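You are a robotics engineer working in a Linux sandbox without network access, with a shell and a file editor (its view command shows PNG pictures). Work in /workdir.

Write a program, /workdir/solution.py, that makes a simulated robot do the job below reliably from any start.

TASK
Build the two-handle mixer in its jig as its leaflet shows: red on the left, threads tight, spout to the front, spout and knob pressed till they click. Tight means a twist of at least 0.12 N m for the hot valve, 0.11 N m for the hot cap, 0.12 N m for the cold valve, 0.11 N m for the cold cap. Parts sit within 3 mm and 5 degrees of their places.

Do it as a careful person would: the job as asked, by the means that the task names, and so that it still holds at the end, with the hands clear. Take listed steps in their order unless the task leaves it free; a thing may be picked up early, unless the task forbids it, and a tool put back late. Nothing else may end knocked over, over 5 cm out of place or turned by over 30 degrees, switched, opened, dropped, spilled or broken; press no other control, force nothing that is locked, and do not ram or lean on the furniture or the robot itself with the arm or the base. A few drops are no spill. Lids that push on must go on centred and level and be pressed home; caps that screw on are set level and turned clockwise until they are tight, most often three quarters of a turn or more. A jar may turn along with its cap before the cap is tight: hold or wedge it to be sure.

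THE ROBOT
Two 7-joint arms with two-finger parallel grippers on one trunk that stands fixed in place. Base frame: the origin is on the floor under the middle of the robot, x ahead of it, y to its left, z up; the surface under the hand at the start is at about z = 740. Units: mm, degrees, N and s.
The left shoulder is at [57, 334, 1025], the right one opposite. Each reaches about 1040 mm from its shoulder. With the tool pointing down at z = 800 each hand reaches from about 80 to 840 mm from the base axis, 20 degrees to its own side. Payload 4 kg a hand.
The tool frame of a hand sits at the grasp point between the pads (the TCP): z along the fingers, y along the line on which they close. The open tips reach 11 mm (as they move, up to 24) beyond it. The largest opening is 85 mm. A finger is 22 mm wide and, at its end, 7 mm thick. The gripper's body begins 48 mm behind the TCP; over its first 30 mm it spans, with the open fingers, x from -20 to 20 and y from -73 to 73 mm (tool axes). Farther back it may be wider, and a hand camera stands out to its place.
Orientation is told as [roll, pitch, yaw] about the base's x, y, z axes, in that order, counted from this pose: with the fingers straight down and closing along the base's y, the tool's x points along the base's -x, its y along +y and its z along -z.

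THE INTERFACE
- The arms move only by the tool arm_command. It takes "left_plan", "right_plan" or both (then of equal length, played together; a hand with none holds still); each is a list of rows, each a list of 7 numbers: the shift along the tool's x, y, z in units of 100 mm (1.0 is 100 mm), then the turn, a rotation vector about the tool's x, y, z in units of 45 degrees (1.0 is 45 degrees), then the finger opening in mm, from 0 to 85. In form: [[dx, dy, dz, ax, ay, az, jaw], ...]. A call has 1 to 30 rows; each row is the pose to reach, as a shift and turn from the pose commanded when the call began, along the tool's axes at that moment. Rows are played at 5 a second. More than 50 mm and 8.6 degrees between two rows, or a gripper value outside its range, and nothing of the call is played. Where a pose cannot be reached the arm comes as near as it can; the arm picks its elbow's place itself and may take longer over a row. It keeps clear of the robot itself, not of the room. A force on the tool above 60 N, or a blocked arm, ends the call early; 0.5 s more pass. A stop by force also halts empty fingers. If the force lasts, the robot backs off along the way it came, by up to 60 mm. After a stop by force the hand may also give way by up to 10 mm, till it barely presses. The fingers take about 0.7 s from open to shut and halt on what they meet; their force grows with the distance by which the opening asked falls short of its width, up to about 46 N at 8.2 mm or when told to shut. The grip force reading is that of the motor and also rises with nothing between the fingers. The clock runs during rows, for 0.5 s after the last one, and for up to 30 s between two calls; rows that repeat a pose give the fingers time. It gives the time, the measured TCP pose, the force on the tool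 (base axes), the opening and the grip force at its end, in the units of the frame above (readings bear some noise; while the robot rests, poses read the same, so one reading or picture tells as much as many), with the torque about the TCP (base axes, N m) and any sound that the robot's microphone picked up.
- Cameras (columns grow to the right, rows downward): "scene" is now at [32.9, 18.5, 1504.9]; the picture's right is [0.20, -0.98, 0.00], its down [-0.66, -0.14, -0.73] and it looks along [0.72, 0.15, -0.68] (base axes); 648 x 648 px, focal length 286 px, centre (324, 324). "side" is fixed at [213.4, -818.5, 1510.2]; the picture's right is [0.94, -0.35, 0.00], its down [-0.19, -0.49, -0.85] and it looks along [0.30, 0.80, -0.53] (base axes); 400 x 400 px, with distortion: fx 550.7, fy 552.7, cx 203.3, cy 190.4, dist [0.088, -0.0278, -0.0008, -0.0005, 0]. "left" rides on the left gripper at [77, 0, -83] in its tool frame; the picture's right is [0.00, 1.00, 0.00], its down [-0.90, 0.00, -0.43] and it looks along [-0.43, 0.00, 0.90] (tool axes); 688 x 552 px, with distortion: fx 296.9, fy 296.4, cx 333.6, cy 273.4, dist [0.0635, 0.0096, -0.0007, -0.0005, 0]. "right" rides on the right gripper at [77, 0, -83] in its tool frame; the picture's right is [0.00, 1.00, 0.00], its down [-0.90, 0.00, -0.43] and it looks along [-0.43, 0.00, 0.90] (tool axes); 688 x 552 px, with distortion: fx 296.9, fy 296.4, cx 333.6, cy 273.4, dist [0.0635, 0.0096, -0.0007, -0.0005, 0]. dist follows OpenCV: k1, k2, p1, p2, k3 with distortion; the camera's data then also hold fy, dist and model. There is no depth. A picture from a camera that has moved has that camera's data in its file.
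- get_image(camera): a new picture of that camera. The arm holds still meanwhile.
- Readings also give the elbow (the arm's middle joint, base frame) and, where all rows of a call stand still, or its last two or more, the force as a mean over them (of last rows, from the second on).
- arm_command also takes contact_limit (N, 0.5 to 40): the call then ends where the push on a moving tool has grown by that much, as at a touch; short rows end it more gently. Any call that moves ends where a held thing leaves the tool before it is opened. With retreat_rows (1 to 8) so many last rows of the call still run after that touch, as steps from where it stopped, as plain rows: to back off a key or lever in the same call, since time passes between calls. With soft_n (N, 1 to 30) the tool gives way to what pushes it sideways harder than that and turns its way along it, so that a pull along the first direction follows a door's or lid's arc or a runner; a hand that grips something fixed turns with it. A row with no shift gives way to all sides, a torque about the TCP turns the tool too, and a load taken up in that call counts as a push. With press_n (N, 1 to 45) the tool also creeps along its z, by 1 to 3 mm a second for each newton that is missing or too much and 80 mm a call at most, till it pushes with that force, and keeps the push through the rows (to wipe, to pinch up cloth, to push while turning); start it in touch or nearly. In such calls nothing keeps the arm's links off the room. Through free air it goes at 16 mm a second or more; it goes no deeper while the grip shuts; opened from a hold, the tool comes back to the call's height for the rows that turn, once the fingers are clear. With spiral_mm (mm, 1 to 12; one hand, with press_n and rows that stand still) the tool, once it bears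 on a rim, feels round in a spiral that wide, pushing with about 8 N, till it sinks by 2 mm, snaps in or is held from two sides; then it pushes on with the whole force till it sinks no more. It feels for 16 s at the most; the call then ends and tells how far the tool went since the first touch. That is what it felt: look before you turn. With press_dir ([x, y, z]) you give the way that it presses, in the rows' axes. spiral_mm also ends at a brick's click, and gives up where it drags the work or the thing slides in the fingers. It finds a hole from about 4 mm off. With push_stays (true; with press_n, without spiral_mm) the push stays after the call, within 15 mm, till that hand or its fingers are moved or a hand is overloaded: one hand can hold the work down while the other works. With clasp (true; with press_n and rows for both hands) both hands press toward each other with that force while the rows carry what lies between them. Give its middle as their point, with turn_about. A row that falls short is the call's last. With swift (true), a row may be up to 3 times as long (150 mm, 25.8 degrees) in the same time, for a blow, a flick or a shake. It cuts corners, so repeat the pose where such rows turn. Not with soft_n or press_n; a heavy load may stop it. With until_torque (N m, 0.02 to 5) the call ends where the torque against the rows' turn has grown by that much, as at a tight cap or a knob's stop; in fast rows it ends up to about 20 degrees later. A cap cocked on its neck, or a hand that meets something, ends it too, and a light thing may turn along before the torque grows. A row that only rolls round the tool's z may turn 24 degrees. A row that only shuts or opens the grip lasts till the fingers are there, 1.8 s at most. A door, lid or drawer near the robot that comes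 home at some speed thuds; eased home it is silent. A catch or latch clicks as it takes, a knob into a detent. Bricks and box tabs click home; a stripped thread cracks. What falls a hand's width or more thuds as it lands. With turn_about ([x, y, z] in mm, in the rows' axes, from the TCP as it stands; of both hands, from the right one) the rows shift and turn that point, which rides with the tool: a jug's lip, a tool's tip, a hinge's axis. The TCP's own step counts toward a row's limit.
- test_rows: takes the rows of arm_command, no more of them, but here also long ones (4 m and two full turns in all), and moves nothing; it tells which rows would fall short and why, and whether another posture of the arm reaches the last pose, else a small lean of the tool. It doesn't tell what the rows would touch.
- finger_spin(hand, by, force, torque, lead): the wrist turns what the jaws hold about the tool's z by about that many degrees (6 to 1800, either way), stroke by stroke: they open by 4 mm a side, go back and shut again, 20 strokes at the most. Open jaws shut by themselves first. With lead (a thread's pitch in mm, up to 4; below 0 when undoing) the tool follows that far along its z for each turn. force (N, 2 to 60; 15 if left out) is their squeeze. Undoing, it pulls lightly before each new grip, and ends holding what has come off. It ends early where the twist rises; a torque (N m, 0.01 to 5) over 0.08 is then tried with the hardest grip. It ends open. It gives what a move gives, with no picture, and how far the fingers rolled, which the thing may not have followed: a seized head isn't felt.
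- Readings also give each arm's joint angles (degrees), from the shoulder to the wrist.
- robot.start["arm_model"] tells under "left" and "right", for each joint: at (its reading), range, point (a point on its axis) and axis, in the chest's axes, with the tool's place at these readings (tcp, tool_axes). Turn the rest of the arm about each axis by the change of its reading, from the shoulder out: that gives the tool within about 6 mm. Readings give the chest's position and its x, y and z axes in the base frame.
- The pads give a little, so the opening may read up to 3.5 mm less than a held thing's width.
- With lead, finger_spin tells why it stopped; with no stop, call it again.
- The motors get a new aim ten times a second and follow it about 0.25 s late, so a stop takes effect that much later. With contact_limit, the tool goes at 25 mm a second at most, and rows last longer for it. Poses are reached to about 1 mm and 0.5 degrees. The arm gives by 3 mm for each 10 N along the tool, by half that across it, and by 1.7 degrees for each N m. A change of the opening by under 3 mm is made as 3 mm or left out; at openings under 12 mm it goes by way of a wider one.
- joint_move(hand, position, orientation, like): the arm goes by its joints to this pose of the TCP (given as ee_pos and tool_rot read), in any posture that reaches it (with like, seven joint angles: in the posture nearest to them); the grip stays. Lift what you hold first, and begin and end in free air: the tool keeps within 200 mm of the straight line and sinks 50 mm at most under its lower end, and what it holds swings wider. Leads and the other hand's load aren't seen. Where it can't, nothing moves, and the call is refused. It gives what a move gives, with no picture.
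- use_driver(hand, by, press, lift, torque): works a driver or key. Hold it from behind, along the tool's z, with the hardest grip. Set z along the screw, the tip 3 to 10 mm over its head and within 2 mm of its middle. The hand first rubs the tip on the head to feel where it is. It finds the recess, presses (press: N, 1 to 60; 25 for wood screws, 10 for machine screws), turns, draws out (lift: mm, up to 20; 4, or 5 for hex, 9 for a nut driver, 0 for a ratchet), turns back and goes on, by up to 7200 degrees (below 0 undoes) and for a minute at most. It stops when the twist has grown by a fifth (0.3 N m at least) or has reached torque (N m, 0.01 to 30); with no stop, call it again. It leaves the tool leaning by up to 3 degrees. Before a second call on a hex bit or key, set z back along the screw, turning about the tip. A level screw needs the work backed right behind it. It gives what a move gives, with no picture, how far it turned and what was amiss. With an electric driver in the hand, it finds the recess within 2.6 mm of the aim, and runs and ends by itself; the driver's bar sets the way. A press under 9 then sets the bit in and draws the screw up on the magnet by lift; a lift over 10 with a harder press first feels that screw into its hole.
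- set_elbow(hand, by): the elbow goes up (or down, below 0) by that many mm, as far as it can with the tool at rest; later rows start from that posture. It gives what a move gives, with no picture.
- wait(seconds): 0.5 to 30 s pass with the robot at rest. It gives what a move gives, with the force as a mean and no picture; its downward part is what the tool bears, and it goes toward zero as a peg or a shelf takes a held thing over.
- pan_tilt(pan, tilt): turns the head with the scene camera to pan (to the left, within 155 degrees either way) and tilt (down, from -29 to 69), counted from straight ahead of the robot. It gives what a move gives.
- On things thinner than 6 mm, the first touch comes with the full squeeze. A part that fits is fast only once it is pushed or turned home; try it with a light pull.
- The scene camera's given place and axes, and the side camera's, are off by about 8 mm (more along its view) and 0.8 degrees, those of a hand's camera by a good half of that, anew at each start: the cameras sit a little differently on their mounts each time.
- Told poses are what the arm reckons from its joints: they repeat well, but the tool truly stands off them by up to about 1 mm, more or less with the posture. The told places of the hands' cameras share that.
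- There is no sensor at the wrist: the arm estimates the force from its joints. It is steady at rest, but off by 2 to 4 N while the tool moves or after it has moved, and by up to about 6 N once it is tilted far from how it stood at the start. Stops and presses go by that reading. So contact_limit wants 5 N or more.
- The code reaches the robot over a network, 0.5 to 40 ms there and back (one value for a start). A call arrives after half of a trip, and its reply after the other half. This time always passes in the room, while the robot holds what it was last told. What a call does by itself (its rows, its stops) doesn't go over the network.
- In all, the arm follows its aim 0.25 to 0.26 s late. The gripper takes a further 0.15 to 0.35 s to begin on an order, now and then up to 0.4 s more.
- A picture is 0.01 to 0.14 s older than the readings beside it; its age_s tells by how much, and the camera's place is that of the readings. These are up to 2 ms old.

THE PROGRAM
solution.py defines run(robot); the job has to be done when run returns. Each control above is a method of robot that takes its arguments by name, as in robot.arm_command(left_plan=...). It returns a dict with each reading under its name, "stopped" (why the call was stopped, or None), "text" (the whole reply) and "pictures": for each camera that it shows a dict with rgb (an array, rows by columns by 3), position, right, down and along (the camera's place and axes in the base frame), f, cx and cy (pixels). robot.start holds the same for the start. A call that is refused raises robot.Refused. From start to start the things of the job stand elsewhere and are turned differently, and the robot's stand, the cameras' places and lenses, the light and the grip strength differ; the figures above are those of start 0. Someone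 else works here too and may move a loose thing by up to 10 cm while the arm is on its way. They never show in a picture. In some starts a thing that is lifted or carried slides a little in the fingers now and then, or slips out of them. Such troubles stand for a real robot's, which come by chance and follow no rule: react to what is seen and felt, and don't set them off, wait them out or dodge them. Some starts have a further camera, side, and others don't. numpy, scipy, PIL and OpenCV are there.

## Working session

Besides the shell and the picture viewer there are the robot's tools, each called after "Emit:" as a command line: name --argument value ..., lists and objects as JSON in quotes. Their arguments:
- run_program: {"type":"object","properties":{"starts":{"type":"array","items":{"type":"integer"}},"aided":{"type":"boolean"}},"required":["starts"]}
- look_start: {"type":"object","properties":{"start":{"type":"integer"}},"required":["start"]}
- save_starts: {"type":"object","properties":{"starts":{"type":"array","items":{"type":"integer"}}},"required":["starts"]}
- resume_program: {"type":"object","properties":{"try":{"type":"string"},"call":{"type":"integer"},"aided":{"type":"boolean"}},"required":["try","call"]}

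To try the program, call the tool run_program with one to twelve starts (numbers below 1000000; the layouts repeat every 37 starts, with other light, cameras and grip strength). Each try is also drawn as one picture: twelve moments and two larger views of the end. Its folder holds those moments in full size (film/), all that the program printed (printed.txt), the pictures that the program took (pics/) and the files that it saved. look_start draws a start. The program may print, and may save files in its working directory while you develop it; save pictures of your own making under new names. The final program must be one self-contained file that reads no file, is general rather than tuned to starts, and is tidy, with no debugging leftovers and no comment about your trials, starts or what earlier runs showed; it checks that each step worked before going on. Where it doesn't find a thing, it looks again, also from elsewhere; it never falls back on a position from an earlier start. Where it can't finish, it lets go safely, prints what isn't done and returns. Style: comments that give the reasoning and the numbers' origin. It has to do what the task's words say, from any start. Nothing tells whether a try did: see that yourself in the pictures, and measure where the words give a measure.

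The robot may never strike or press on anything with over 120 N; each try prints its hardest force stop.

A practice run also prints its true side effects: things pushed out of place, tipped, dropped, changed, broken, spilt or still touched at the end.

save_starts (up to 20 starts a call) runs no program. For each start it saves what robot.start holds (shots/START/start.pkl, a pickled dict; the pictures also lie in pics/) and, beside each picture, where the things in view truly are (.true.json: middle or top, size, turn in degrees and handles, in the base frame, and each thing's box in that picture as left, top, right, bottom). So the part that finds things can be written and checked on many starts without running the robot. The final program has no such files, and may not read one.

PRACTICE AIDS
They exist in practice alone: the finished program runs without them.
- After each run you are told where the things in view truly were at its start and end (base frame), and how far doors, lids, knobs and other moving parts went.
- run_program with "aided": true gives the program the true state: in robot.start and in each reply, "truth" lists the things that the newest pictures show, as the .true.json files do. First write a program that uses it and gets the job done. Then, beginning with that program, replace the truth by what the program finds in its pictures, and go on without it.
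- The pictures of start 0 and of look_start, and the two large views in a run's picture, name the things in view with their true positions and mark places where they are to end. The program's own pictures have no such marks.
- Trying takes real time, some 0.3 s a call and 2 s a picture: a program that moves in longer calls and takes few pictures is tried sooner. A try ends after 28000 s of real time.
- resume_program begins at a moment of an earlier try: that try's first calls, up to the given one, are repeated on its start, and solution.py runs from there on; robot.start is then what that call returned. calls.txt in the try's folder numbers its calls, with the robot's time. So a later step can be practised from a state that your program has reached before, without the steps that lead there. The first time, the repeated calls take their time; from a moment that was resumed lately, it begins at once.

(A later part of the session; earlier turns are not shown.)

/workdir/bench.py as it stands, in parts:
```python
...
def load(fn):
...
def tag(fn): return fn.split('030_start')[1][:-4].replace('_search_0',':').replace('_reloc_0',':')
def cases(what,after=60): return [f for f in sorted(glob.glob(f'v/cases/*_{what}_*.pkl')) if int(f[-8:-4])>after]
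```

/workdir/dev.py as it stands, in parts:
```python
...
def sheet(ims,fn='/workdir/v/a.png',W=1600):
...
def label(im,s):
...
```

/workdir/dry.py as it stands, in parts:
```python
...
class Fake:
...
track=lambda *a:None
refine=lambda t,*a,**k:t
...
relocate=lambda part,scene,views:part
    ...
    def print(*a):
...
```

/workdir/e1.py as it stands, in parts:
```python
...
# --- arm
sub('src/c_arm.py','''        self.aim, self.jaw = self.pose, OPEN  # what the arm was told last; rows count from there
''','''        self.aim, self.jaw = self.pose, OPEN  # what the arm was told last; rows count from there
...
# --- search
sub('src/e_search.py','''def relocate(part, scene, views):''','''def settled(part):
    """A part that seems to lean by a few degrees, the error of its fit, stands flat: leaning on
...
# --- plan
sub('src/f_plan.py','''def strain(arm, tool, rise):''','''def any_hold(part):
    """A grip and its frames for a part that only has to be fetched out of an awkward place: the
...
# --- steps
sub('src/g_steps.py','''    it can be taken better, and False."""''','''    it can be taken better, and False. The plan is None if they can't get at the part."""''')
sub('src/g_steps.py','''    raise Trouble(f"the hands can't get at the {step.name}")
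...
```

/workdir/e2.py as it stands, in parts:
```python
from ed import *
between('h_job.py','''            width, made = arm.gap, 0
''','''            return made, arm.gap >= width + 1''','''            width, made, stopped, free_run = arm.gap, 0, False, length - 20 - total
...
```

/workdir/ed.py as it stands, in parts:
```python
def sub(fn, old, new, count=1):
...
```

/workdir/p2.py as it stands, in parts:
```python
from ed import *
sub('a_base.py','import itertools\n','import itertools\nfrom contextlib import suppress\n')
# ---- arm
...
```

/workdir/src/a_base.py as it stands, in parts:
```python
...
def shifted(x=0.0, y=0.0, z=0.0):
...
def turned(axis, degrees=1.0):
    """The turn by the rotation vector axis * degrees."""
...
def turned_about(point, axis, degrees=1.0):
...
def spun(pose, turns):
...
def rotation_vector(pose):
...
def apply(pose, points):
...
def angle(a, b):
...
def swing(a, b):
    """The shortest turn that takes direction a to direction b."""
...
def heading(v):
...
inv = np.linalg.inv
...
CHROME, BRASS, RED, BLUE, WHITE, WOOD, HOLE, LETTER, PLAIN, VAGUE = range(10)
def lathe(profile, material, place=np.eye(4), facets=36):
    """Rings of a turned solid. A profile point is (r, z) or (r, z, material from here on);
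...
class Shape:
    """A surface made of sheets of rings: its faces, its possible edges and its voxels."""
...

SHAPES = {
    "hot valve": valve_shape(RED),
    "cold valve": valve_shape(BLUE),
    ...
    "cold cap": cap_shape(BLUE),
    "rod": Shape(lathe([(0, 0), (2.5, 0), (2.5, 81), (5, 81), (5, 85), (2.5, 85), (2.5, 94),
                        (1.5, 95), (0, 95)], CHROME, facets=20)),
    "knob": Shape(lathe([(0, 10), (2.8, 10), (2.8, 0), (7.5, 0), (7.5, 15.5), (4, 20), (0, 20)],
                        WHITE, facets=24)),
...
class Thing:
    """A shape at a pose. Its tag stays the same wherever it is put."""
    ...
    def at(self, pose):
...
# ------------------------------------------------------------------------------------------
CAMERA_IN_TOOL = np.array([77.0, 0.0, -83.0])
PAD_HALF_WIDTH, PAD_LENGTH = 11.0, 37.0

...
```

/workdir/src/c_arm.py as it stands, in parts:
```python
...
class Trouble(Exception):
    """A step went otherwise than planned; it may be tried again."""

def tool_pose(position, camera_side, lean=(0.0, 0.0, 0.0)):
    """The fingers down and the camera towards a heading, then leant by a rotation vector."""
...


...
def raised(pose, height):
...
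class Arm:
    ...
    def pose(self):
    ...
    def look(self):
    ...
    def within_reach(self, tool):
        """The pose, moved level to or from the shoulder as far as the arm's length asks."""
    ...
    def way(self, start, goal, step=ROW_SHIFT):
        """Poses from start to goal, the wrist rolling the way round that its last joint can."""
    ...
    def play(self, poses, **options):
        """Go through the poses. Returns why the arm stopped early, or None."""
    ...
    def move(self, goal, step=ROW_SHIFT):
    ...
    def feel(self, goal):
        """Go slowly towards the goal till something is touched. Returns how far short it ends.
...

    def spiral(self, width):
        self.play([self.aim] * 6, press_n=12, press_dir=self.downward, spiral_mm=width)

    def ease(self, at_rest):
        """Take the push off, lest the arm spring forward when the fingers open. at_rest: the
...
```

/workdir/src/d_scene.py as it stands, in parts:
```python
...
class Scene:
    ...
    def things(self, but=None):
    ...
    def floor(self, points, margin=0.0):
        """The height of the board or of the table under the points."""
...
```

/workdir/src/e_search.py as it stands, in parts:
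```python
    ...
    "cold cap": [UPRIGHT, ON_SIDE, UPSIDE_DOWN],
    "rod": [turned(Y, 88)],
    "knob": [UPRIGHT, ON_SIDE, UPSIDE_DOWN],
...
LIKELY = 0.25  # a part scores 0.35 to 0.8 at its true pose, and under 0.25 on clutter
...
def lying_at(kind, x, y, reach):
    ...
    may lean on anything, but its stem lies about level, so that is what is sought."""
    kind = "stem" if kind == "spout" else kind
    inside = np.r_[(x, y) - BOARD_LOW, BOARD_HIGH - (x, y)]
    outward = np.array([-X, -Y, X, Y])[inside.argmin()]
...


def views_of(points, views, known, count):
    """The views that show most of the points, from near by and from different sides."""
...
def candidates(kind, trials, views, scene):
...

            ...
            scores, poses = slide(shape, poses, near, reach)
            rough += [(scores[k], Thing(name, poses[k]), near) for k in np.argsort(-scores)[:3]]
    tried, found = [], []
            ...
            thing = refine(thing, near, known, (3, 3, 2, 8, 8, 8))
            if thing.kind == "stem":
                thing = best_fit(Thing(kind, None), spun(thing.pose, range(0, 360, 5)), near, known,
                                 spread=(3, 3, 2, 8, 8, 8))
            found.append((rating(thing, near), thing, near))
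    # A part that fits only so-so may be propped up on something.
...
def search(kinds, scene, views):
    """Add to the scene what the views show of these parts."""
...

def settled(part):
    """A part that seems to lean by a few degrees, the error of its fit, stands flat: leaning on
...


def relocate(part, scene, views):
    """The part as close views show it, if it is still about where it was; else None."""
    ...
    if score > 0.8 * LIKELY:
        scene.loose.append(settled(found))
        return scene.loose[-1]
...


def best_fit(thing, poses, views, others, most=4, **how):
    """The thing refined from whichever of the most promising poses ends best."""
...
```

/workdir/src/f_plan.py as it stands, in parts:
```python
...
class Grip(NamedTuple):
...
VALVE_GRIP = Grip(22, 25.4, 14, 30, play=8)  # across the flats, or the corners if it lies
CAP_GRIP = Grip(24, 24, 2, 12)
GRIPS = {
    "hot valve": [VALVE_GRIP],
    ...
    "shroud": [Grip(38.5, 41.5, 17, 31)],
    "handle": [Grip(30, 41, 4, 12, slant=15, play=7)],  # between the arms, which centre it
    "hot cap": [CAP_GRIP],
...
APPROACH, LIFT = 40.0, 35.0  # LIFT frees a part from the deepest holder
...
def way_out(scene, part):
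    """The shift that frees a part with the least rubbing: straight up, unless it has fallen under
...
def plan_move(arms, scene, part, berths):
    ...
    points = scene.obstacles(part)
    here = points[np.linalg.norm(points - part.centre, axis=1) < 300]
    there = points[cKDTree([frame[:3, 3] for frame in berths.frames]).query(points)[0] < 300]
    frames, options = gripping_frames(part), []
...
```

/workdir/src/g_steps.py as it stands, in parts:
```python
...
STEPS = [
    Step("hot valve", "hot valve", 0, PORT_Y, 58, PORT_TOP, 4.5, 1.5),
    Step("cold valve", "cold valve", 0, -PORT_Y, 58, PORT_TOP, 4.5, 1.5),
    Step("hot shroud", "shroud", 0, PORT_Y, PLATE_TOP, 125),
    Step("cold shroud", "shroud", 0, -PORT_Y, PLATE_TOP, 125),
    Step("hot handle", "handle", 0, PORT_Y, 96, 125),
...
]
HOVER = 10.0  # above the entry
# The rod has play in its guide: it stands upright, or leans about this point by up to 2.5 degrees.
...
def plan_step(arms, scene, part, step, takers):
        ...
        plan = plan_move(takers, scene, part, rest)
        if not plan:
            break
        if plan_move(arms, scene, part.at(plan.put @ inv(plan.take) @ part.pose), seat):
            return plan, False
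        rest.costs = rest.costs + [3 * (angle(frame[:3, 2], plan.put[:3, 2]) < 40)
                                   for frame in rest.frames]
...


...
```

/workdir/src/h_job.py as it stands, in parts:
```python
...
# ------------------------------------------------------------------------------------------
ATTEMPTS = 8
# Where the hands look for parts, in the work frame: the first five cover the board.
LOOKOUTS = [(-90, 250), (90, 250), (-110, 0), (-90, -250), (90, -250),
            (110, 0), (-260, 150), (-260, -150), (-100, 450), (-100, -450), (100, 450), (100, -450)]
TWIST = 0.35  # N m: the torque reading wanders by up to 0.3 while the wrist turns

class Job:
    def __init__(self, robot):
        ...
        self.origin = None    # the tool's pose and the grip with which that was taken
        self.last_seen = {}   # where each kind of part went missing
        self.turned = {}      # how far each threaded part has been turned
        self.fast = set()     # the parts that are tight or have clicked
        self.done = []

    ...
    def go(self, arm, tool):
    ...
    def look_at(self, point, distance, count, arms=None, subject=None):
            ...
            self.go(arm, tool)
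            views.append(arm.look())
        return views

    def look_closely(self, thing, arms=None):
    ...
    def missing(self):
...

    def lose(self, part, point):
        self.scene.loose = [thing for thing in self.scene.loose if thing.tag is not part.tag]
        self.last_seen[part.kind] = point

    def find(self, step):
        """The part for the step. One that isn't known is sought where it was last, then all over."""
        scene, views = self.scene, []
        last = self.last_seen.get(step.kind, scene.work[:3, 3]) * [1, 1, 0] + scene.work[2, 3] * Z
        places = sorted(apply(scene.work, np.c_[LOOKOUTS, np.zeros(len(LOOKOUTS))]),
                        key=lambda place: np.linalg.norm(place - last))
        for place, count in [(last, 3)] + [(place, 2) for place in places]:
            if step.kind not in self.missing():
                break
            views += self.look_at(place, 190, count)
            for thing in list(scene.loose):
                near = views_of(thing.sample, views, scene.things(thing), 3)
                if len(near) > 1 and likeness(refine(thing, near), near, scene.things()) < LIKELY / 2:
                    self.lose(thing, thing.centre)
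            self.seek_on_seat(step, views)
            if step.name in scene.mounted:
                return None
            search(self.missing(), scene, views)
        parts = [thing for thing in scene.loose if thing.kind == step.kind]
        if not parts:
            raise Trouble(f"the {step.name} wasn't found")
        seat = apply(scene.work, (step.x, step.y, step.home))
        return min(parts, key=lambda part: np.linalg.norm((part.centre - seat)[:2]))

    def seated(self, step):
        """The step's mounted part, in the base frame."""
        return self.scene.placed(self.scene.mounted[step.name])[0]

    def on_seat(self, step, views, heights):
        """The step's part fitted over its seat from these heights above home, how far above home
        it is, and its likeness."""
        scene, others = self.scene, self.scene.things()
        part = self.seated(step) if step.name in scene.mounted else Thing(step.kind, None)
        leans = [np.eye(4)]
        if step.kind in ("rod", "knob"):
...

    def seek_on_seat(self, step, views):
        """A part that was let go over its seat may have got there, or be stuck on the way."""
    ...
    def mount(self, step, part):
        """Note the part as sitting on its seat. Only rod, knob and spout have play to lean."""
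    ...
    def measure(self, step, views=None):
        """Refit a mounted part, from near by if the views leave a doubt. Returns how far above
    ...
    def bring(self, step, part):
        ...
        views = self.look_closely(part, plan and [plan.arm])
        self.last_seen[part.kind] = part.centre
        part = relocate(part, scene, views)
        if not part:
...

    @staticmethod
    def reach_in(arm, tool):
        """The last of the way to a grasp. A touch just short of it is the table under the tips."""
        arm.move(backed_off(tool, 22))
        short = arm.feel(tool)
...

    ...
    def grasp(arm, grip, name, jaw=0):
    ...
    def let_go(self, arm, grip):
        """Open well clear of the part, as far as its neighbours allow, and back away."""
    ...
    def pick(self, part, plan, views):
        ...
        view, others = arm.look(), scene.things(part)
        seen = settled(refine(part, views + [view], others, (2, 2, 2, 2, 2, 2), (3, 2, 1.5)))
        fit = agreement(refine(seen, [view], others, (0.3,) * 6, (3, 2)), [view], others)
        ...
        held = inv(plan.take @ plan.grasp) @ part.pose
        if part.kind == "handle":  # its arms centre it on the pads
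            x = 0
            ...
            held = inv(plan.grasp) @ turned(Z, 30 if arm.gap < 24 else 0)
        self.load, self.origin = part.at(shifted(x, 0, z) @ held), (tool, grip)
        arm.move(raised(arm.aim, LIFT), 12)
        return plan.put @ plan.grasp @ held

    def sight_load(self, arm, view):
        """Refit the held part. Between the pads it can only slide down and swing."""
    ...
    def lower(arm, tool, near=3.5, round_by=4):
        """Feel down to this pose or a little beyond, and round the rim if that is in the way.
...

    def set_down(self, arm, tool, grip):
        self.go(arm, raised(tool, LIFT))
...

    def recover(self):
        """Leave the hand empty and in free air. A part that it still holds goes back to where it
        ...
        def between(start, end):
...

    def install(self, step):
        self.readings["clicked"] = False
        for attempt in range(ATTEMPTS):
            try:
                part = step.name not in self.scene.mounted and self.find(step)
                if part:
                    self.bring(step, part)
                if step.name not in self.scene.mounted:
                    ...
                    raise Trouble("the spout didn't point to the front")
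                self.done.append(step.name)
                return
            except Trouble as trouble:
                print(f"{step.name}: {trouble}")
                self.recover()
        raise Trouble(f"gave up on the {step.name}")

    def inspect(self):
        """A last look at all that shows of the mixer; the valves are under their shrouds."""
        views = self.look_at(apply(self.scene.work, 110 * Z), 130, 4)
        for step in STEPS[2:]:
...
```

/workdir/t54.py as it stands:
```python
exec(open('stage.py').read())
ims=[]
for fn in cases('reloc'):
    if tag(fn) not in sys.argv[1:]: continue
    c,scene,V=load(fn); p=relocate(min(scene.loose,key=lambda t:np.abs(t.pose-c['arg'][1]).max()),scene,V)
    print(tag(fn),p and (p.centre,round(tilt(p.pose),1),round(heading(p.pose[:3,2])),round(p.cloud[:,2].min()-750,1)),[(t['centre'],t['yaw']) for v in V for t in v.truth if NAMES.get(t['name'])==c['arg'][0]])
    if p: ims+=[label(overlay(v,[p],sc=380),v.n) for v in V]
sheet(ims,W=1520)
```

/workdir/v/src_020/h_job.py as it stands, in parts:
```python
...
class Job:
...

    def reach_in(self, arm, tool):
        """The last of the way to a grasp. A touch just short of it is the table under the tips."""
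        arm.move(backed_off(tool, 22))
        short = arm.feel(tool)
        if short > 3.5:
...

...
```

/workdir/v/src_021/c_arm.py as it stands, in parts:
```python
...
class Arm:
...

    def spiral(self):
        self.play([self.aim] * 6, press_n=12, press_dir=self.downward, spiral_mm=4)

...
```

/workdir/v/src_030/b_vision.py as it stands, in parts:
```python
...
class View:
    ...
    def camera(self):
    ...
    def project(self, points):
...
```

```bash
cd /workdir && cp -r src v/src_031pre && cat > /tmp/p.py <<'EOF'
from ed import *
h='h_job.py'
sub(h,'ATTEMPTS = 8','ATTEMPTS = 12')
sub(h,'''LOOKOUTS = [(-90, 250), (90, 250), (-110, 0), (-90, -250), (90, -250),
            (110, 0), (-260, 150), (-260, -150), (-100, 450), (-100, -450), (100, 450), (100, -450)]''',
'''LOOKOUTS = [(-90, 250), (90, 250), (-110, 0), (-90, -250), (90, -250),
            (55, 45), (55, -45), (150, 0), (-260, 150), (-260, -150),
            (-100, 450), (-100, -450), (100, 450), (100, -450)]''')
sub(h,'''        self.last_seen = {}   # where each kind of part went missing
''','''        self.last_seen = {}   # where each kind of part went missing
        self.trying = []      # the poses at which the present attempt has looked, taken and put
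''')
sub(h,'''            views.append(arm.look())
        return views
''','''            self.trying.append(tool)
            views.append(arm.look())
        return views
''')
between(h,'    def lose(self, part, point):','    def seated(self, step):','''    def lose(self, part, point):
        self.scene.loose = [thing for thing in self.scene.loose if thing.tag is not part.tag]
        self.last_seen[part.kind] = point

    def find(self, step):
        """The part for the step. One that isn't known is sought where it was last, then all over."""
        scene, views = self.scene, []
        last = self.last_seen.get(step.kind, scene.work[:3, 3]) * [1, 1, 0] + scene.work[2, 3] * Z
        places = sorted(apply(scene.work, np.c_[LOOKOUTS, np.zeros(len(LOOKOUTS))]),
                        key=lambda place: np.linalg.norm(place - last))
        for place, count in [(last, 3)] + [(place, 2) for place in places]:
            if step.kind not in self.missing():
                break
            # A ring stands in for whatever may lie there, to get views past the body.
            views = views[-5:] + self.look_at(place, 190, count, None, Thing("ring", shifted(*place)))
            for thing in list(scene.loose):
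                near = views_of(thing.sample, views, scene.things(thing), 3)
                if len(near) > 1 and likeness(refine(thing, near), near, scene.things()) < LIKELY / 2:
                    self.lose(thing, thing.centre)
            self.seek_on_seat(step, views)
            if step.name in scene.mounted:
                return None
            search(self.missing(), scene, views)
        parts = [thing for thing in scene.loose if thing.kind == step.kind]
        if not parts:
            scene.mirages = []
            raise Lost(f"the {step.name} wasn't found")
        seat = apply(scene.work, (step.x, step.y, step.home))
        return min(parts, key=lambda part: np.linalg.norm((part.centre - seat)[:2]))

''')
sub(h,'''        part.centre
''','''        part.centre
''') if False else None
sub(h,'''        scene, others = self.scene, self.scene.things()
        part = self.seated(step) if''','''        scene, others = self.scene, self.scene.things()
        others += [self.load.at(self.busy.pose @ self.load.pose)] if self.load else []
        part = self.seated(step) if''')
sub(h,'''        self.last_seen[part.kind] = part.centre
        part = relocate(part, scene, views)''','''        self.last_seen.setdefault(part.kind, part.centre)
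        part = relocate(part, scene, views)''')
sub(h,'''        if not plan:
            raise Trouble(f"the hands can't get at the {step.name}")
        print("plan"''','''        if not plan:
            scene.loose.remove(part)
            scene.mirages.append(part)
            raise Trouble(f"the hands can't get at the {step.name}")
        print("plan"''')
sub(h,'''    @staticmethod
    def reach_in(arm, tool):
        """The last of the way to a grasp. A touch just short of it is the table under the tips."""
''','''    def reach_in(self, arm, tool):
        """The last of the way to a grasp. A touch just short of it is the table under the tips."""
        self.trying.append(tool)
''')
sub(h,'''        if part.kind == "handle":  # its arms centre it on the pads''','''        if grip is HANDLE_GRIP:  # its arms centre it on the pads''')
sub('f_plan.py','''    "handle": [Grip(30, 41, 4, 12, slant=15, play=7)],  # between the arms, which centre it''','''    "handle": [HANDLE_GRIP],''')
sub('f_plan.py','''CAP_GRIP = Grip(24, 24, 2, 12)
''','''HANDLE_GRIP = Grip(30, 41, 4, 12, slant=15, play=7)  # between its arms
CAP_GRIP = Grip(24, 24, 2, 12)
''')
sub(h,'''        arm.move(raised(arm.aim, LIFT), 12)
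        return plan.put @ plan.grasp @ held''','''        out = way_out(scene, seen)
        if out[2] < LIFT - 1:
            arm.feel(arm.within_reach(shifted(*out) @ arm.aim))
        arm.move(arm.within_reach(raised(arm.aim, LIFT)), 12)
        return plan.put @ plan.grasp @ held''')
between(h,'    @staticmethod\n    def lower(','    def set_down(','''    def lower(self, arm, tool, near, may_search=True):
        """Feel down to this pose or a little beyond, and round the rim if that is in the way.
        Returns whether the tool ends near the pose."""
        self.trying.append(tool)
        at_rest = arm.push
        short = arm.feel(raised(tool, -2)) - 2
        print("  lower", round(short, 1))  # DEV
        if short > near and may_search:
            arm.spiral()
            arm.ease(at_rest)
            short = arm.feel(raised(arm.aim, tool[2, 3] - 2 - arm.aim[2, 3])) - 2
            print("  spiral", round(short, 1), arm.pose[:3, 3] - tool[:3, 3])  # DEV
        arm.ease(at_rest)
        return short <= near

    def sight_rod(self, arm):
        """The rod's tip as it stands now: it may topple in its guide at any time. The knob in the
        hand would hide it, so the camera steps aside."""
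        aside = arm.aim[:3, :3] @ (25 * CAMERA_DOWN)
        arm.move(arm.within_reach(shifted(*aside * np.sign(aside[2])) @ arm.aim))
        rod, _, score = self.on_seat(ROD, [arm.look()], [0])
        print("  rod", round(score, 2), apply(inv(self.scene.work) @ rod.pose, 95 * Z), "was", apply(self.scene.mounted["rod"].pose, 95 * Z))  # DEV
        if score > 0.7 * LIKELY:
            self.mount(ROD, rod)
        return apply(self.seated(ROD).pose, rod.shape.high[2] * Z)

    def insert(self, step, plan, goal):
        """Lower the held part onto its seat, let go, and look that it is there. The knob can't
        feel for its place, since it would drag the rod along; it is aimed anew instead."""
        scene, arm, knob = self.scene, plan.arm, step.kind == "knob"
        goal, as_taken = inv(scene.work) @ goal, self.load.pose
        depth = step.entry - goal[2, 3]
        near = np.clip(depth - 13, 3.5, 16)  # a part that is 13 mm on slides the rest by itself
        for _ in range(3 if knob else 2):
            self.go(arm, raised(scene.work @ goal, depth + HOVER) @ inv(self.load.pose))
            view = arm.look()
            track(scene, [view], [self.sight_load(arm, view)])
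            seat = scene.work @ goal
            if knob:
                seat = shifted(*(self.sight_rod(arm) - seat[:3, 3])[:2]) @ seat
            tool = seat @ inv(self.load.pose)
            arm.move(raised(tool, depth + 6))
            # The picture may err about a slide in the fingers, so the hand has to get as low as
            # it would without one.
            slid = max((tool @ as_taken)[2, 3] - seat[2, 3], 0)
            if self.lower(arm, raised(tool, -slid), near, not knob):
                break
            arm.move(raised(arm.aim, tool[2, 3] + depth + HOVER - arm.aim[2, 3]), 12)
        else:
            raise Trouble(f"the {step.name} won't go in")
        part, self.load = self.load, None
        self.mount(step, part.at(scene.work @ shifted(step.x, step.y, step.home)
                                 @ turned(Z, heading(goal[:3, 0]))))
        self.let_go(arm, plan.grip)
        self.measure(step, None if step.kind in ("rod", "spout") else [arm.look()])

''')
sub('c_arm.py','''    def spiral(self, width):
        self.play([self.aim] * 6, press_n=12, press_dir=self.downward, spiral_mm=width)''','''    def spiral(self):
        self.play([self.aim] * 6, press_n=12, press_dir=self.downward, spiral_mm=4)''')
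sub('c_arm.py','''def tool_pose(''','''class Lost(Trouble):
    """A part was sought everywhere in vain."""


def tool_pose(''')
sub('a_base.py','''CAMERA_IN_TOOL = np.array([77.0, 0.0, -83.0])
''','''CAMERA_IN_TOOL, CAMERA_DOWN = np.array([77.0, 0.0, -83.0]), np.array([-0.9, 0.0, -0.43])
''')
sub('g_steps.py','''HOVER = 10.0''','''ROD = next(step for step in STEPS if step.kind == "rod")
HOVER = 10.0''')
between(h,'    def install(self, step):','                part = step.name not in','''    def install(self, step):
        self.readings["clicked"], self.last_seen, searches = False, {}, 0
        self.scene.mirages, self.scene.tried = [], []
        for attempt in range(ATTEMPTS):
            self.trying = []
            try:
''')
sub(h,'''                print(f"{step.name}: {trouble}")
                self.recover()
        raise Trouble(f"gave up on the {step.name}")''','''                print(f"{step.name}: {trouble}")
                self.scene.tried += self.trying
                self.recover()
                searches += isinstance(trouble, Lost)
                if searches == 2:
                    break
        raise Trouble(f"gave up on the {step.name}")''')
EOF
PYTHONPATH=. python /tmp/p.py && ./mk.sh && cat dry.py && cat dev.py | head -60
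```

```text
"""Dry run of the job's logic with an ideal robot and no vision."""
exec(open('dev.py').read())
from scipy.spatial.transform import Rotation as Rot
import traceback
T0=tape('020_start0')[0][2] if not glob.glob('v/start0.pkl') else pickle.load(open('v/start0.pkl','rb'))
T0=dict(T0,pictures={}); pickle.dump(T0,open('v/start0.pkl','wb'))
class Fake:
    class Refused(Exception): pass
    def __init__(s):
        s.start=dict(T0); r=dict(T0); s.pose={n:Arm(None,r,n).pose for n in('left','right')}; s.width=0; s.rows=0; s.tq=0; s.calls=0
    def arm_command(s,left_plan=None,right_plan=None,**o):
        h='left' if left_plan else 'right'; rows=np.array(left_plan or right_plan); s.rows+=len(rows); s.calls+=1
        assert len(rows)<=30
        P=[np.eye(4)]+[shifted(*r[:3]*100)@turned(r[3:6]*45) for r in rows]
        for a,b in zip(P,P[1:]):
            assert np.linalg.norm(a[:3,3]-b[:3,3])<50 and np.linalg.norm(rotation_vector(inv(a)@b))<8.6,'row too long'
        p=s.pose[h]=s.pose[h]@P[-1]
        if 'until_torque' in o: s.tq+=abs(sum(rotation_vector(inv(a)@b)[2] for a,b in zip(P,P[1:])))
        gap=max(rows[-1,6],s.width)+2*('until_torque' in o and s.tq>1080)
        if rows[-1,6]>s.width: s.width=0
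        return {f'{h}_ee_pos':p[:3,3],f'{h}_tool_rot':Rot.from_matrix((p@FINGERS_DOWN)[:3,:3]).as_euler('xyz',degrees=True),f'{h}_finger_gap':gap,
                f'{h}_elbow':[0,0,1440],f'{h}_joint angles':[0]*6+[-(1 if h=='left' else -1)*s.job.arms[h=='right'].roll(p)],'stopped':None,'text':'heard: snap' if 'press_n' in o else ''}
_NOMINAL=False
Arm.look=lambda s:None
track=lambda *a:None
refine=lambda t,*a,**k:t
agreement=lambda *a:1
relocate=lambda part,scene,views:part
Job.sight_load=lambda s,arm,view:s.load
def on_seat(s,step,views,heights):
    p=s.seated(step)
    if step.kind=='knob' and s.tips.get(len(s.done),0)<2 and 'knob' in s.fast:
        s.tips[len(s.done)]=2; p=p.at(s.scene.work@turned_about(ROD_PIVOT,unit(np.r_[np.random.randn(2),0]),2.5)@shifted(step.x,step.y,step.home))
    return p,0,1
Job.on_seat=on_seat
_g=Job.grasp
def grasp(s,arm,grip,name,jaw=0): arm.robot.width=grip.narrow; _g(arm,grip,name,jaw)
Job.grasp=grasp
_s=Job.screw
def screw(s,step): s.arms[0].robot.tq=0; _s(s,step)
Job.screw=screw
_sd=Job.set_down
def set_down(s,arm,tool,grip):
    part=s.load; _sd(s,arm,tool,grip); s.scene.loose.append(part.at(tool@part.pose))
Job.set_down=set_down
_p=print
def dry(work,loose,verbose=False):
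    global print
    R=Fake(); job=R.job=Job(R); job.tips={}; job.scene=Scene(work); job.scene.loose=list(loose); out=[]
    def print(*a):
        l=' '.join(map(str,a))
        if verbose or ': ' in l or 'False' in l or l.startswith('hold') or 'valve True' in l or 'knob True' in l: out.append(l)
    t0=time.time()
    try:
        for a in job.arms: a.move(a.parking); a.rest_posture=np.zeros(7)
        for st in STEPS: job.install(st)
        job.inspect(); job.park()
    except Exception as e: out.append(traceback.format_exc()[-700:] if not isinstance(e,Trouble) else str(e))
    print=_p
    return f'{len(job.done)} done, {R.calls} calls {R.rows} rows {time.time()-t0:.0f}s | '+' | '.join(out)
def layout(s):
    tr=alltruth([(0,0,{'truth':json.load(open(f))['things']}) for f in glob.glob(f'shots/{s}/pics/*.true.json')])
    board=[t for f in glob.glob(f'shots/{s}/pics/*.true.json') for t in json.load(open(f))['things'] if t['name']=='tap body'][0]
    work=shifted(board['centre'][0]-7,board['centre'][1],750); scene=Scene(work); loose=[]
    for t in tr:
        k=NAMES[t['name']]; sh=SHAPES[k]
        if k=='spout': p=work@shifted(*SPOUT_STAND)@turned(Z,90)@turned(Y,3)
        else:
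            p=shifted(*t['centre'])@turned(Z,t['yaw'])@turned(Y,t['tilt'])@shifted(*-sh.centre)
            if t['tilt']>4 and k!='rod':
                P=[shifted(*t['centre'])@turned(Z,t['yaw']+a)@turned(Y,t['tilt'])@shifted(*-sh.centre) for a in (range(0,360,15) if t['tilt']<60 else (0,))]
                p=max(P,key=lambda p:(apply(p,sh.cloud)[:,2]-scene.floor(apply(p,sh.cloud))).min())
            c=apply(p,sh.cloud); p=raised(p,max(-(c[:,2]-scene.floor(c)).min(),0))
        loose.append(Thing(k,p))
    want=[st.kind for st in STEPS]
    for t in loose: want.remove(t.kind)
    for i,k in enumerate(want): loose.append(Thing(k,work@shifted(60,-60*i-230,0) if k not in STANDS else work@shifted(*STANDS[k][1])))
    return work,loose
if __name__=='__main__':
    for s in map(int,sys.argv[1].split(',')): _p(s,dry(*layout(s),len(sys.argv)>2),flush=True)
import pickle,glob,json,sys,time
for f in sorted(glob.glob('/workdir/src/[a-h]_*.py')): exec(compile(open(f).read(),f,'exec'))
np.set_printoptions(precision=2,suppress=True,linewidth=170,legacy='1.25')
def tape(run):
    f=open(f'/workdir/runs/{run}/tape.pkl','rb'); T=pickle.load(f)
    if isinstance(T,tuple):
        T=[T]
        while f.peek(1): T.append(pickle.load(f))
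    for n,k,r in T:
        for p in r['pictures'].values(): p['rgb']=cv2.imdecode(p['rgb'],1)
    return T
def tapeviews(run):
    T=tape(run); readings=dict(T[0][2]); arms={n:Arm(None,readings,n) for n in('left','right')}; V=[]; truth=[]
    for i,(n,k,r) in enumerate(T):
        readings.update(r)
        if n in('get_image','dev') and k['camera'] in arms:
            v=View(r['pictures'][k['camera']],arms[k['camera']]); v.n=i; v.truth=r.get('truth'); V.append(v)
    return T,arms,V
def overlay(v,things,sc=3,half=None,others=(),centre=None,col=(0,255,0)):
    c=v.project(things[0].centre if centre is None else centre)
    if half is None: half=int(things[0].shape.radius*297/np.linalg.norm(things[0].centre-v.camera[:3,3])*1.15)+6
    if sc>20: sc=sc/(2*half)
    M=np.array([[-sc,0,sc*(c[0]+half)],[0,-sc,sc*(c[1]+half)]]); n=int(round(2*half*sc))
    im=cv2.warpAffine(v.rgb,M,(n,n),flags=cv2.INTER_CUBIC)
    for t in things:
        P,uv,nr,L=v.outline(t,[o for o in others if o.tag is not t.tag])
        for q in uv@M[:,:2].T+M[:,2]: cv2.circle(im,(int(q[0]*16),int(q[1]*16)),10,col,-1,cv2.LINE_AA,4)
    return im
def full(v,things=(),col=(0,255,0)):
    im=v.rgb.copy()
    for t in things:
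        for q in v.outline(t)[1]: cv2.circle(im,(int(q[0]*16),int(q[1]*16)),4,col,-1,cv2.LINE_AA,4)
    return np.ascontiguousarray(im[::-1,::-1])
def sheet(ims,fn='/workdir/v/a.png',W=1600):
    x=y=h=w=0; pos=[]
    for im in ims:
        if x and x+im.shape[1]>W: x=0;y+=h;h=0
        pos.append((x,y)); x+=im.shape[1]; h=max(h,im.shape[0]); w=max(w,x)
    o=np.zeros((y+h,w,3),np.uint8)
    for im,(a,b) in zip(ims,pos): o[b:b+im.shape[0],a:a+im.shape[1]]=im
    cv2.imwrite(fn,o[...,::-1])
def label(im,s):
    for i,l in enumerate(str(s).split('\n')): cv2.putText(im,l,(2,12+13*i),0,0.42,(255,255,0),1,cv2.LINE_AA)
    return im
def half(im,f=0.5): return cv2.resize(im,None,fx=f,fy=f,interpolation=cv2.INTER_AREA)
NAMES={'bell shroud':'shroud','cross handle':'handle','spout ring':'ring','waste rod':'rod','rod knob':'knob','swan spout':'spout','hot valve':'hot valve','cold valve':'cold valve','hot cap':'hot cap','cold cap':'cold cap'}
def alltruth(T):
    out=[]
    for n,k,r in T:
        for t in r.get('truth') or []:
            if t['name'] in NAMES and not any(o['name']==t['name'] and np.linalg.norm(np.subtract(o['centre'],t['centre']))<20 for o in out): out.append(t)
    return out
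def near(V,c,n=4,dmax=450):
    vs=[v for v in V if v.shows(np.array([c],float),20).all() and np.linalg.norm(v.camera[:3,3]-c)<dmax]
    return sorted(vs,key=lambda v:np.linalg.norm(v.camera[:3,3]-c))[:n]
def fit_truth(t,V,others):
    kind=NAMES[t['name']]; sh=SHAPES[kind]; c=np.array(t['centre']); vs=near(V,c)
    if kind=='spout': P=[shifted(*c)@shifted(0,-46,-84)@turned(Z,90)@turned(Y,3)]
    elif t['tilt']<4: P=[shifted(*c)@turned(Z,t['yaw']+d)@shifted(*-sh.centre) for d in (0,30)]
    else: P=[shifted(*c)@turned(Z,a)@turned(Y,t['tilt'])@turned(Z,b)@shifted(*-sh.centre) for a in range(0,360,12) for b in ((0,30) if 'valve' in kind else (0,))]
```

```bash
cd /workdir && cat > /tmp/p.py <<'EOF'
from ed import *
h='h_job.py'
sub(h,'self.readings["clicked"], self.last_seen, searches = False, {}, 0','self.readings["clicked"], searches = False, 0')
sub(h,'''                self.done.append(step.name)
''','''                self.last_seen.pop(step.kind, None)
                self.done.append(step.name)
''')
EOF
PYTHONPATH=. python /tmp/p.py; sed -i 's/^Job.on_seat=on_seat/Job.on_seat=on_seat; Job.sight_rod=lambda s,arm: apply(s.seated(ROD).pose,95*Z)/' dry.py; python dry.py 0,5; python t54.py 17:446 17:452 17:459
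```

```text
0 12 done, 446 calls 3280 rows 74s | plan hot valve True left 6.8 [538.  21. 761.] 90 lean 31 60 | plan cold valve True left 2.9 [585.  10. 784.] 0 lean 0 0 | plan knob True left 3.5 [ 680. -110.  760.] 0 lean 20 20 | hold knob left 2.9 0.0 lean 5 | hold knob left 3.6 2.5 lean 10 | hold knob left 3.9 2.5 lean 2
5 12 done, 505 calls 3478 rows 98s | plan hot valve True left 5.8 [582.  17. 761.] 90 lean 40 50 | plan cold valve True right 3.4 [635. -90. 784.] 0 lean 10 10 | plan knob False right 4.5 [ 747.  -186.   757.5] 90 lean 0 0 | plan knob True right 6.2 [620.  -10.  757.5] 90 lean 50 40 | hold knob left 3.5 0.0 lean 15 | hold knob left 4.2 2.5 lean 18
17:446 (array([769.71, -29.99, 754.63]), 89.7, -48, -0.2) [([768.0, -24.0, 754.0], -132.0), ([768.0, -24.0, 754.0], -132.0)]
17:452 (array([770.1 , -23.78, 753.97]), 90.5, 135, -1.3) [([768.0, -24.0, 754.0], -132.0), ([768.0, -24.0, 754.0], -132.0)]
17:459 (array([766.24, -25.51, 754.17]), 92.0, 134, -1.9) [([768.0, -24.0, 754.0], -132.0), ([768.0, -24.0, 754.0], -132.0)]
```

View /workdir/v/a.png

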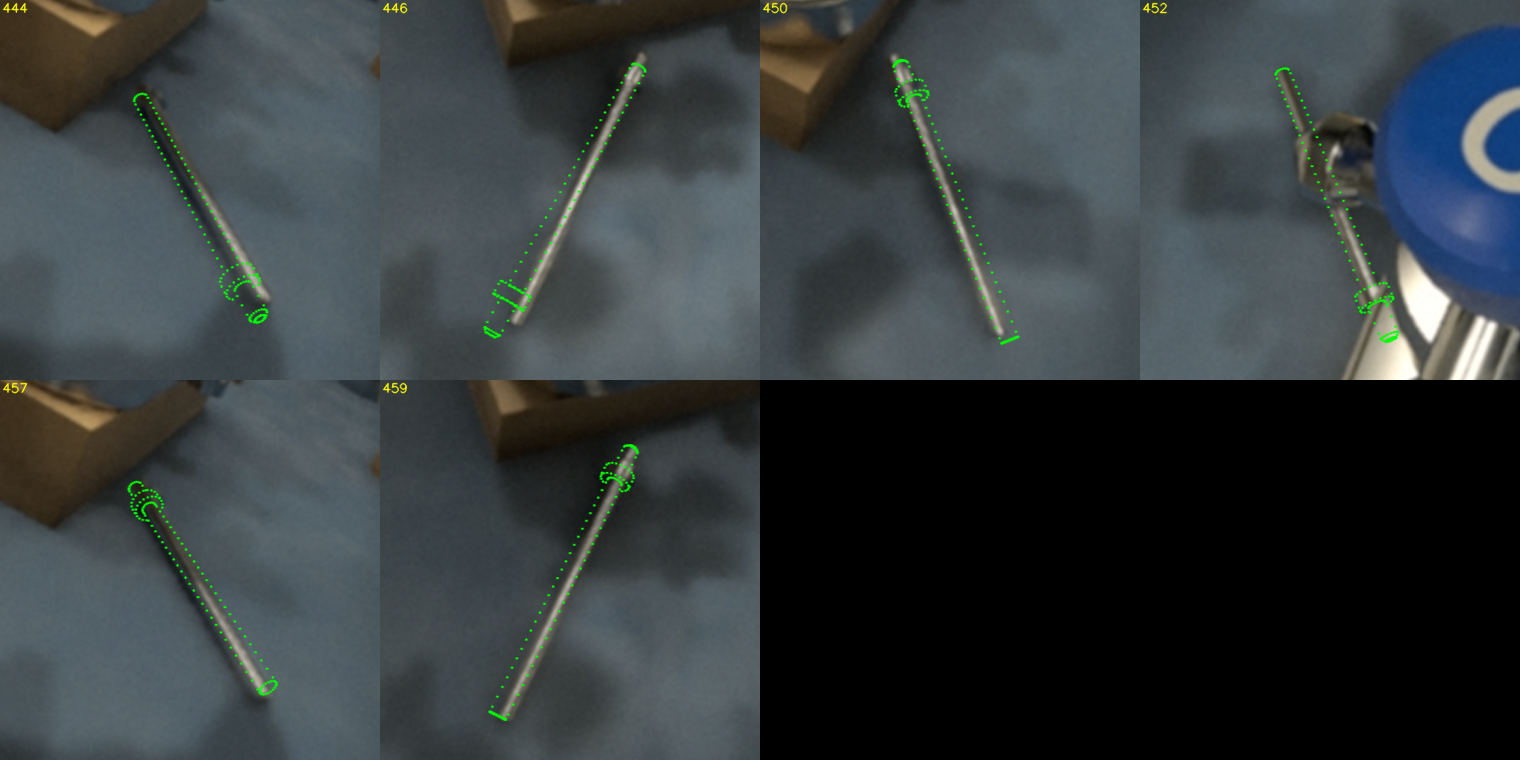

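```bash
cd /workdir && cat > t55.py <<'EOF'
exec(open('stage.py').read())
ims=[]
truth=shifted(768,-24,753.8)@turned(Z,138)@turned(Y,88.3)@shifted(z=-47.5)
for fn in cases('reloc')+cases('search'):
    if tag(fn) not in ('17:446','17:452','17:459','17:441'): continue
    c,scene,V=load(fn)
    for v in V:
        P=apply(truth,np.linspace(-12*Z,107*Z,2)); 
        if not v.shows(P).all(): continue
        a,b=v.project(P); L=np.linalg.norm(b-a); e=(b-a)/L; n=np.array([-e[1],e[0]])
        u,w=np.meshgrid(np.linspace(0,L,760),np.linspace(-L/12,L/12,127))
        m=(a+u[...,None]*e+w[...,None]*n).astype(np.float32)
        im=cv2.remap(v.rgb,m,None,cv2.INTER_CUBIC); im=np.clip(im*1.6,0,255).astype(np.uint8)
        ims.append(label(im,f'{v.n} {np.linalg.norm(v.camera[:3,3]-truth[:3,3]):.0f}mm el{90-angle(v.camera[:3,3]-P.mean(0),Z):.0f}'))
sheet(ims,W=1520)
EOF
python t55.py
```

```text
(no output)
```

View /workdir/v/a.png

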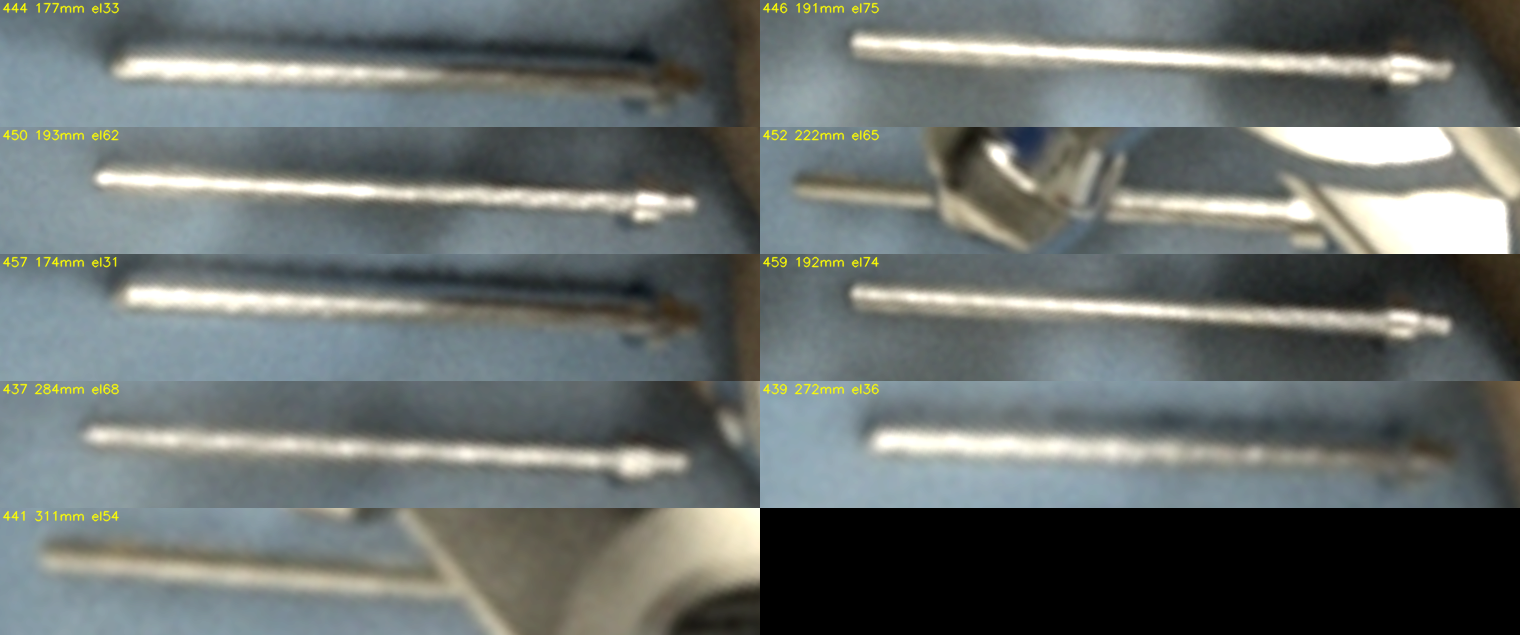

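```bash
cd /workdir && cat > /tmp/p.py <<'EOF'
from ed import *
sub('a_base.py','''    "rod": Shape(lathe([(0, 0), (2.5, 0), (2.5, 81), (5, 81), (5, 85), (2.5, 85), (2.5, 94),
                        (1.5, 95), (0, 95)], CHROME, facets=20)),
''','''    "rod": Shape(lathe(ROD_PROFILE, CHROME, facets=20)),
    # Lying, the rod's flanks mirror the board, and all that shows is a bright streak.
    "lying rod": Shape(lathe(ROD_PROFILE, VAGUE, facets=20),
                       lathe([(0, 0.5), (1.6, 0.5), (1.6, 82), (2.8, 82), (2.8, 86.5), (1.6, 86.5),
                              (1.6, 93), (0, 93)], CHROME, facets=12), opaque=False),
''')
sub('a_base.py','''SHAPES = {
''','''ROD_PROFILE = [(0, 0), (2.5, 0), (2.5, 81), (5, 81), (5, 85), (2.5, 85), (2.5, 94), (1.5, 95), (0, 95)]
SHAPES = {
''')
e='e_search.py'
sub(e,'''    "rod": [turned(Y, 88)],''','''    "lying rod": [turned(Y, 88)],''')
sub(e,'''    kind = "stem" if kind == "spout" else kind
''','''    kind = {"spout": "stem", "rod": "lying rod"}.get(kind, kind)
''')
sub(e,'''rough += [(scores[k], Thing(name, poses[k]), near)''','''rough += [(scores[k], Thing(kind, poses[k], shape), near)''')
sub(e,'''            if thing.kind == "stem":
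                thing = best_fit(Thing(kind, None), spun(thing.pose, range(0, 360, 5)), near, known,
                                 spread=(3, 3, 2, 8, 8, 8))
''','''            if thing.shape is SHAPES["stem"]:
                thing = best_fit(Thing(kind, None), spun(thing.pose, range(0, 360, 5)), near, known,
                                 spread=(3, 3, 2, 8, 8, 8))
            elif thing.shape is SHAPES["lying rod"]:  # only its ends tell where along it lies
                ways = (thing.pose, thing.pose @ turned_about(thing.shape.centre, X, 180))
                thing = best_fit(thing, [way @ shifted(z=slid) for way in ways for slid in range(-9, 10)],
                                 near, known, spread=(2, 2, 2, 2, 2, 2), reaches=(2, 1.5))
''')
between(e,'def settled(part):','def relocate(','''def settled(part, scene):
    """A part that seems to lean by a few degrees, the error of its fit, stands flat: leaning on
    the board's edge or on a peg, it would lean by 12 or more. A rod lies on its foot and collar."""
    axis = part.pose[:3, 2] * np.sign(part.pose[2, 2])
    if part.shape is SHAPES["lying rod"]:
        seen = apply(part.pose, [0 * Z, 83 * Z])
        drops = seen[:, 2] - scene.floor(seen) - (2.5, 5)
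        foot, collar = seen - np.outer(drops * (drops < 5), Z)
        level = turned_about(foot, rotation_vector(swing(part.pose[:3, 2], collar - foot)))
        return part.at(level @ shifted(*foot - seen[0]) @ part.pose)
    if part.kind in ("rod", "spout") or angle(axis, Z) > 7:
        return part
    return part.at(turned_about(part.centre, rotation_vector(swing(axis, Z))) @ part.pose)


''')
sub(e,'settled(found)','settled(found, scene)')
h='h_job.py'
sub(h,'(2, 2, 2, 2, 2, 2), (3, 2, 1.5)))','(2, 2, 2, 2, 2, 2), (3, 2, 1.5)), scene)')
sub(h,'self.load, self.origin = part.at(shifted(x, 0, z) @ held), (tool, grip)','self.load, self.origin = Thing(part.kind, shifted(x, 0, z) @ held), (tool, grip)')
EOF
PYTHONPATH=. python /tmp/p.py; cat t52.py; python t54.py 17:446 17:452 17:459; python t52.py S17:441
```

```text
exec(open("bench.py").read())
c0=candidates
def candidates(kind,trials,views,scene):
    F=c0(kind,trials,views,scene); out=[]
    for s,t in sorted(F,key=lambda p:-p[0])[:3]: out.append((round(s,2),round(err(t,views)),round(tilt(t.pose))))
    if out: print('  ',kind,out)
    return F
for fn in cases('search')+cases('reloc',0):
    if ('S' if 'search' in fn else 'R')+tag(fn) not in sys.argv[1:]: continue
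    c,scene,V=load(fn); print(tag(fn),[(t['centre'],t['tilt']) for t in truths(V,c['arg'][0])])
    if c['what']=='search': search(c['arg'],scene,V)
    else: relocate(min(scene.loose,key=lambda t:np.abs(t.pose-c['arg'][1]).max()),scene,V)
    if tag(fn)=='5:621':
        t=Thing('ring',shifted(700,98,861)); k=scene.things(); print([round(v.hidden(t.sample,k).mean(),2) for v in V]); t=refine(t,V,k); print(t.centre,[round(f,2) for f in (agreement(t,V,k),likeness(t,V,k),plausibility(t,scene),distinctness(t,scene,V))],[round(overlap(t,o),2) for o in scene.placed(*scene.mounted.values())])
17:446 (array([767.26, -24.4 , 753.93]), 88.3, 136, -0.0) [([768.0, -24.0, 754.0], -132.0), ([768.0, -24.0, 754.0], -132.0)]
17:452 None [([768.0, -24.0, 754.0], -132.0), ([768.0, -24.0, 754.0], -132.0)]
17:459 (array([767.22, -24.88, 753.93]), 88.3, 135, -0.1) [([768.0, -24.0, 754.0], -132.0), ([768.0, -24.0, 754.0], -132.0)]
17:441 [([768.0, -24.0, 754.0], 88)]
   rod [(0.72, 1, 89), (0.72, 1, 89), (0.72, 1, 89)]
```

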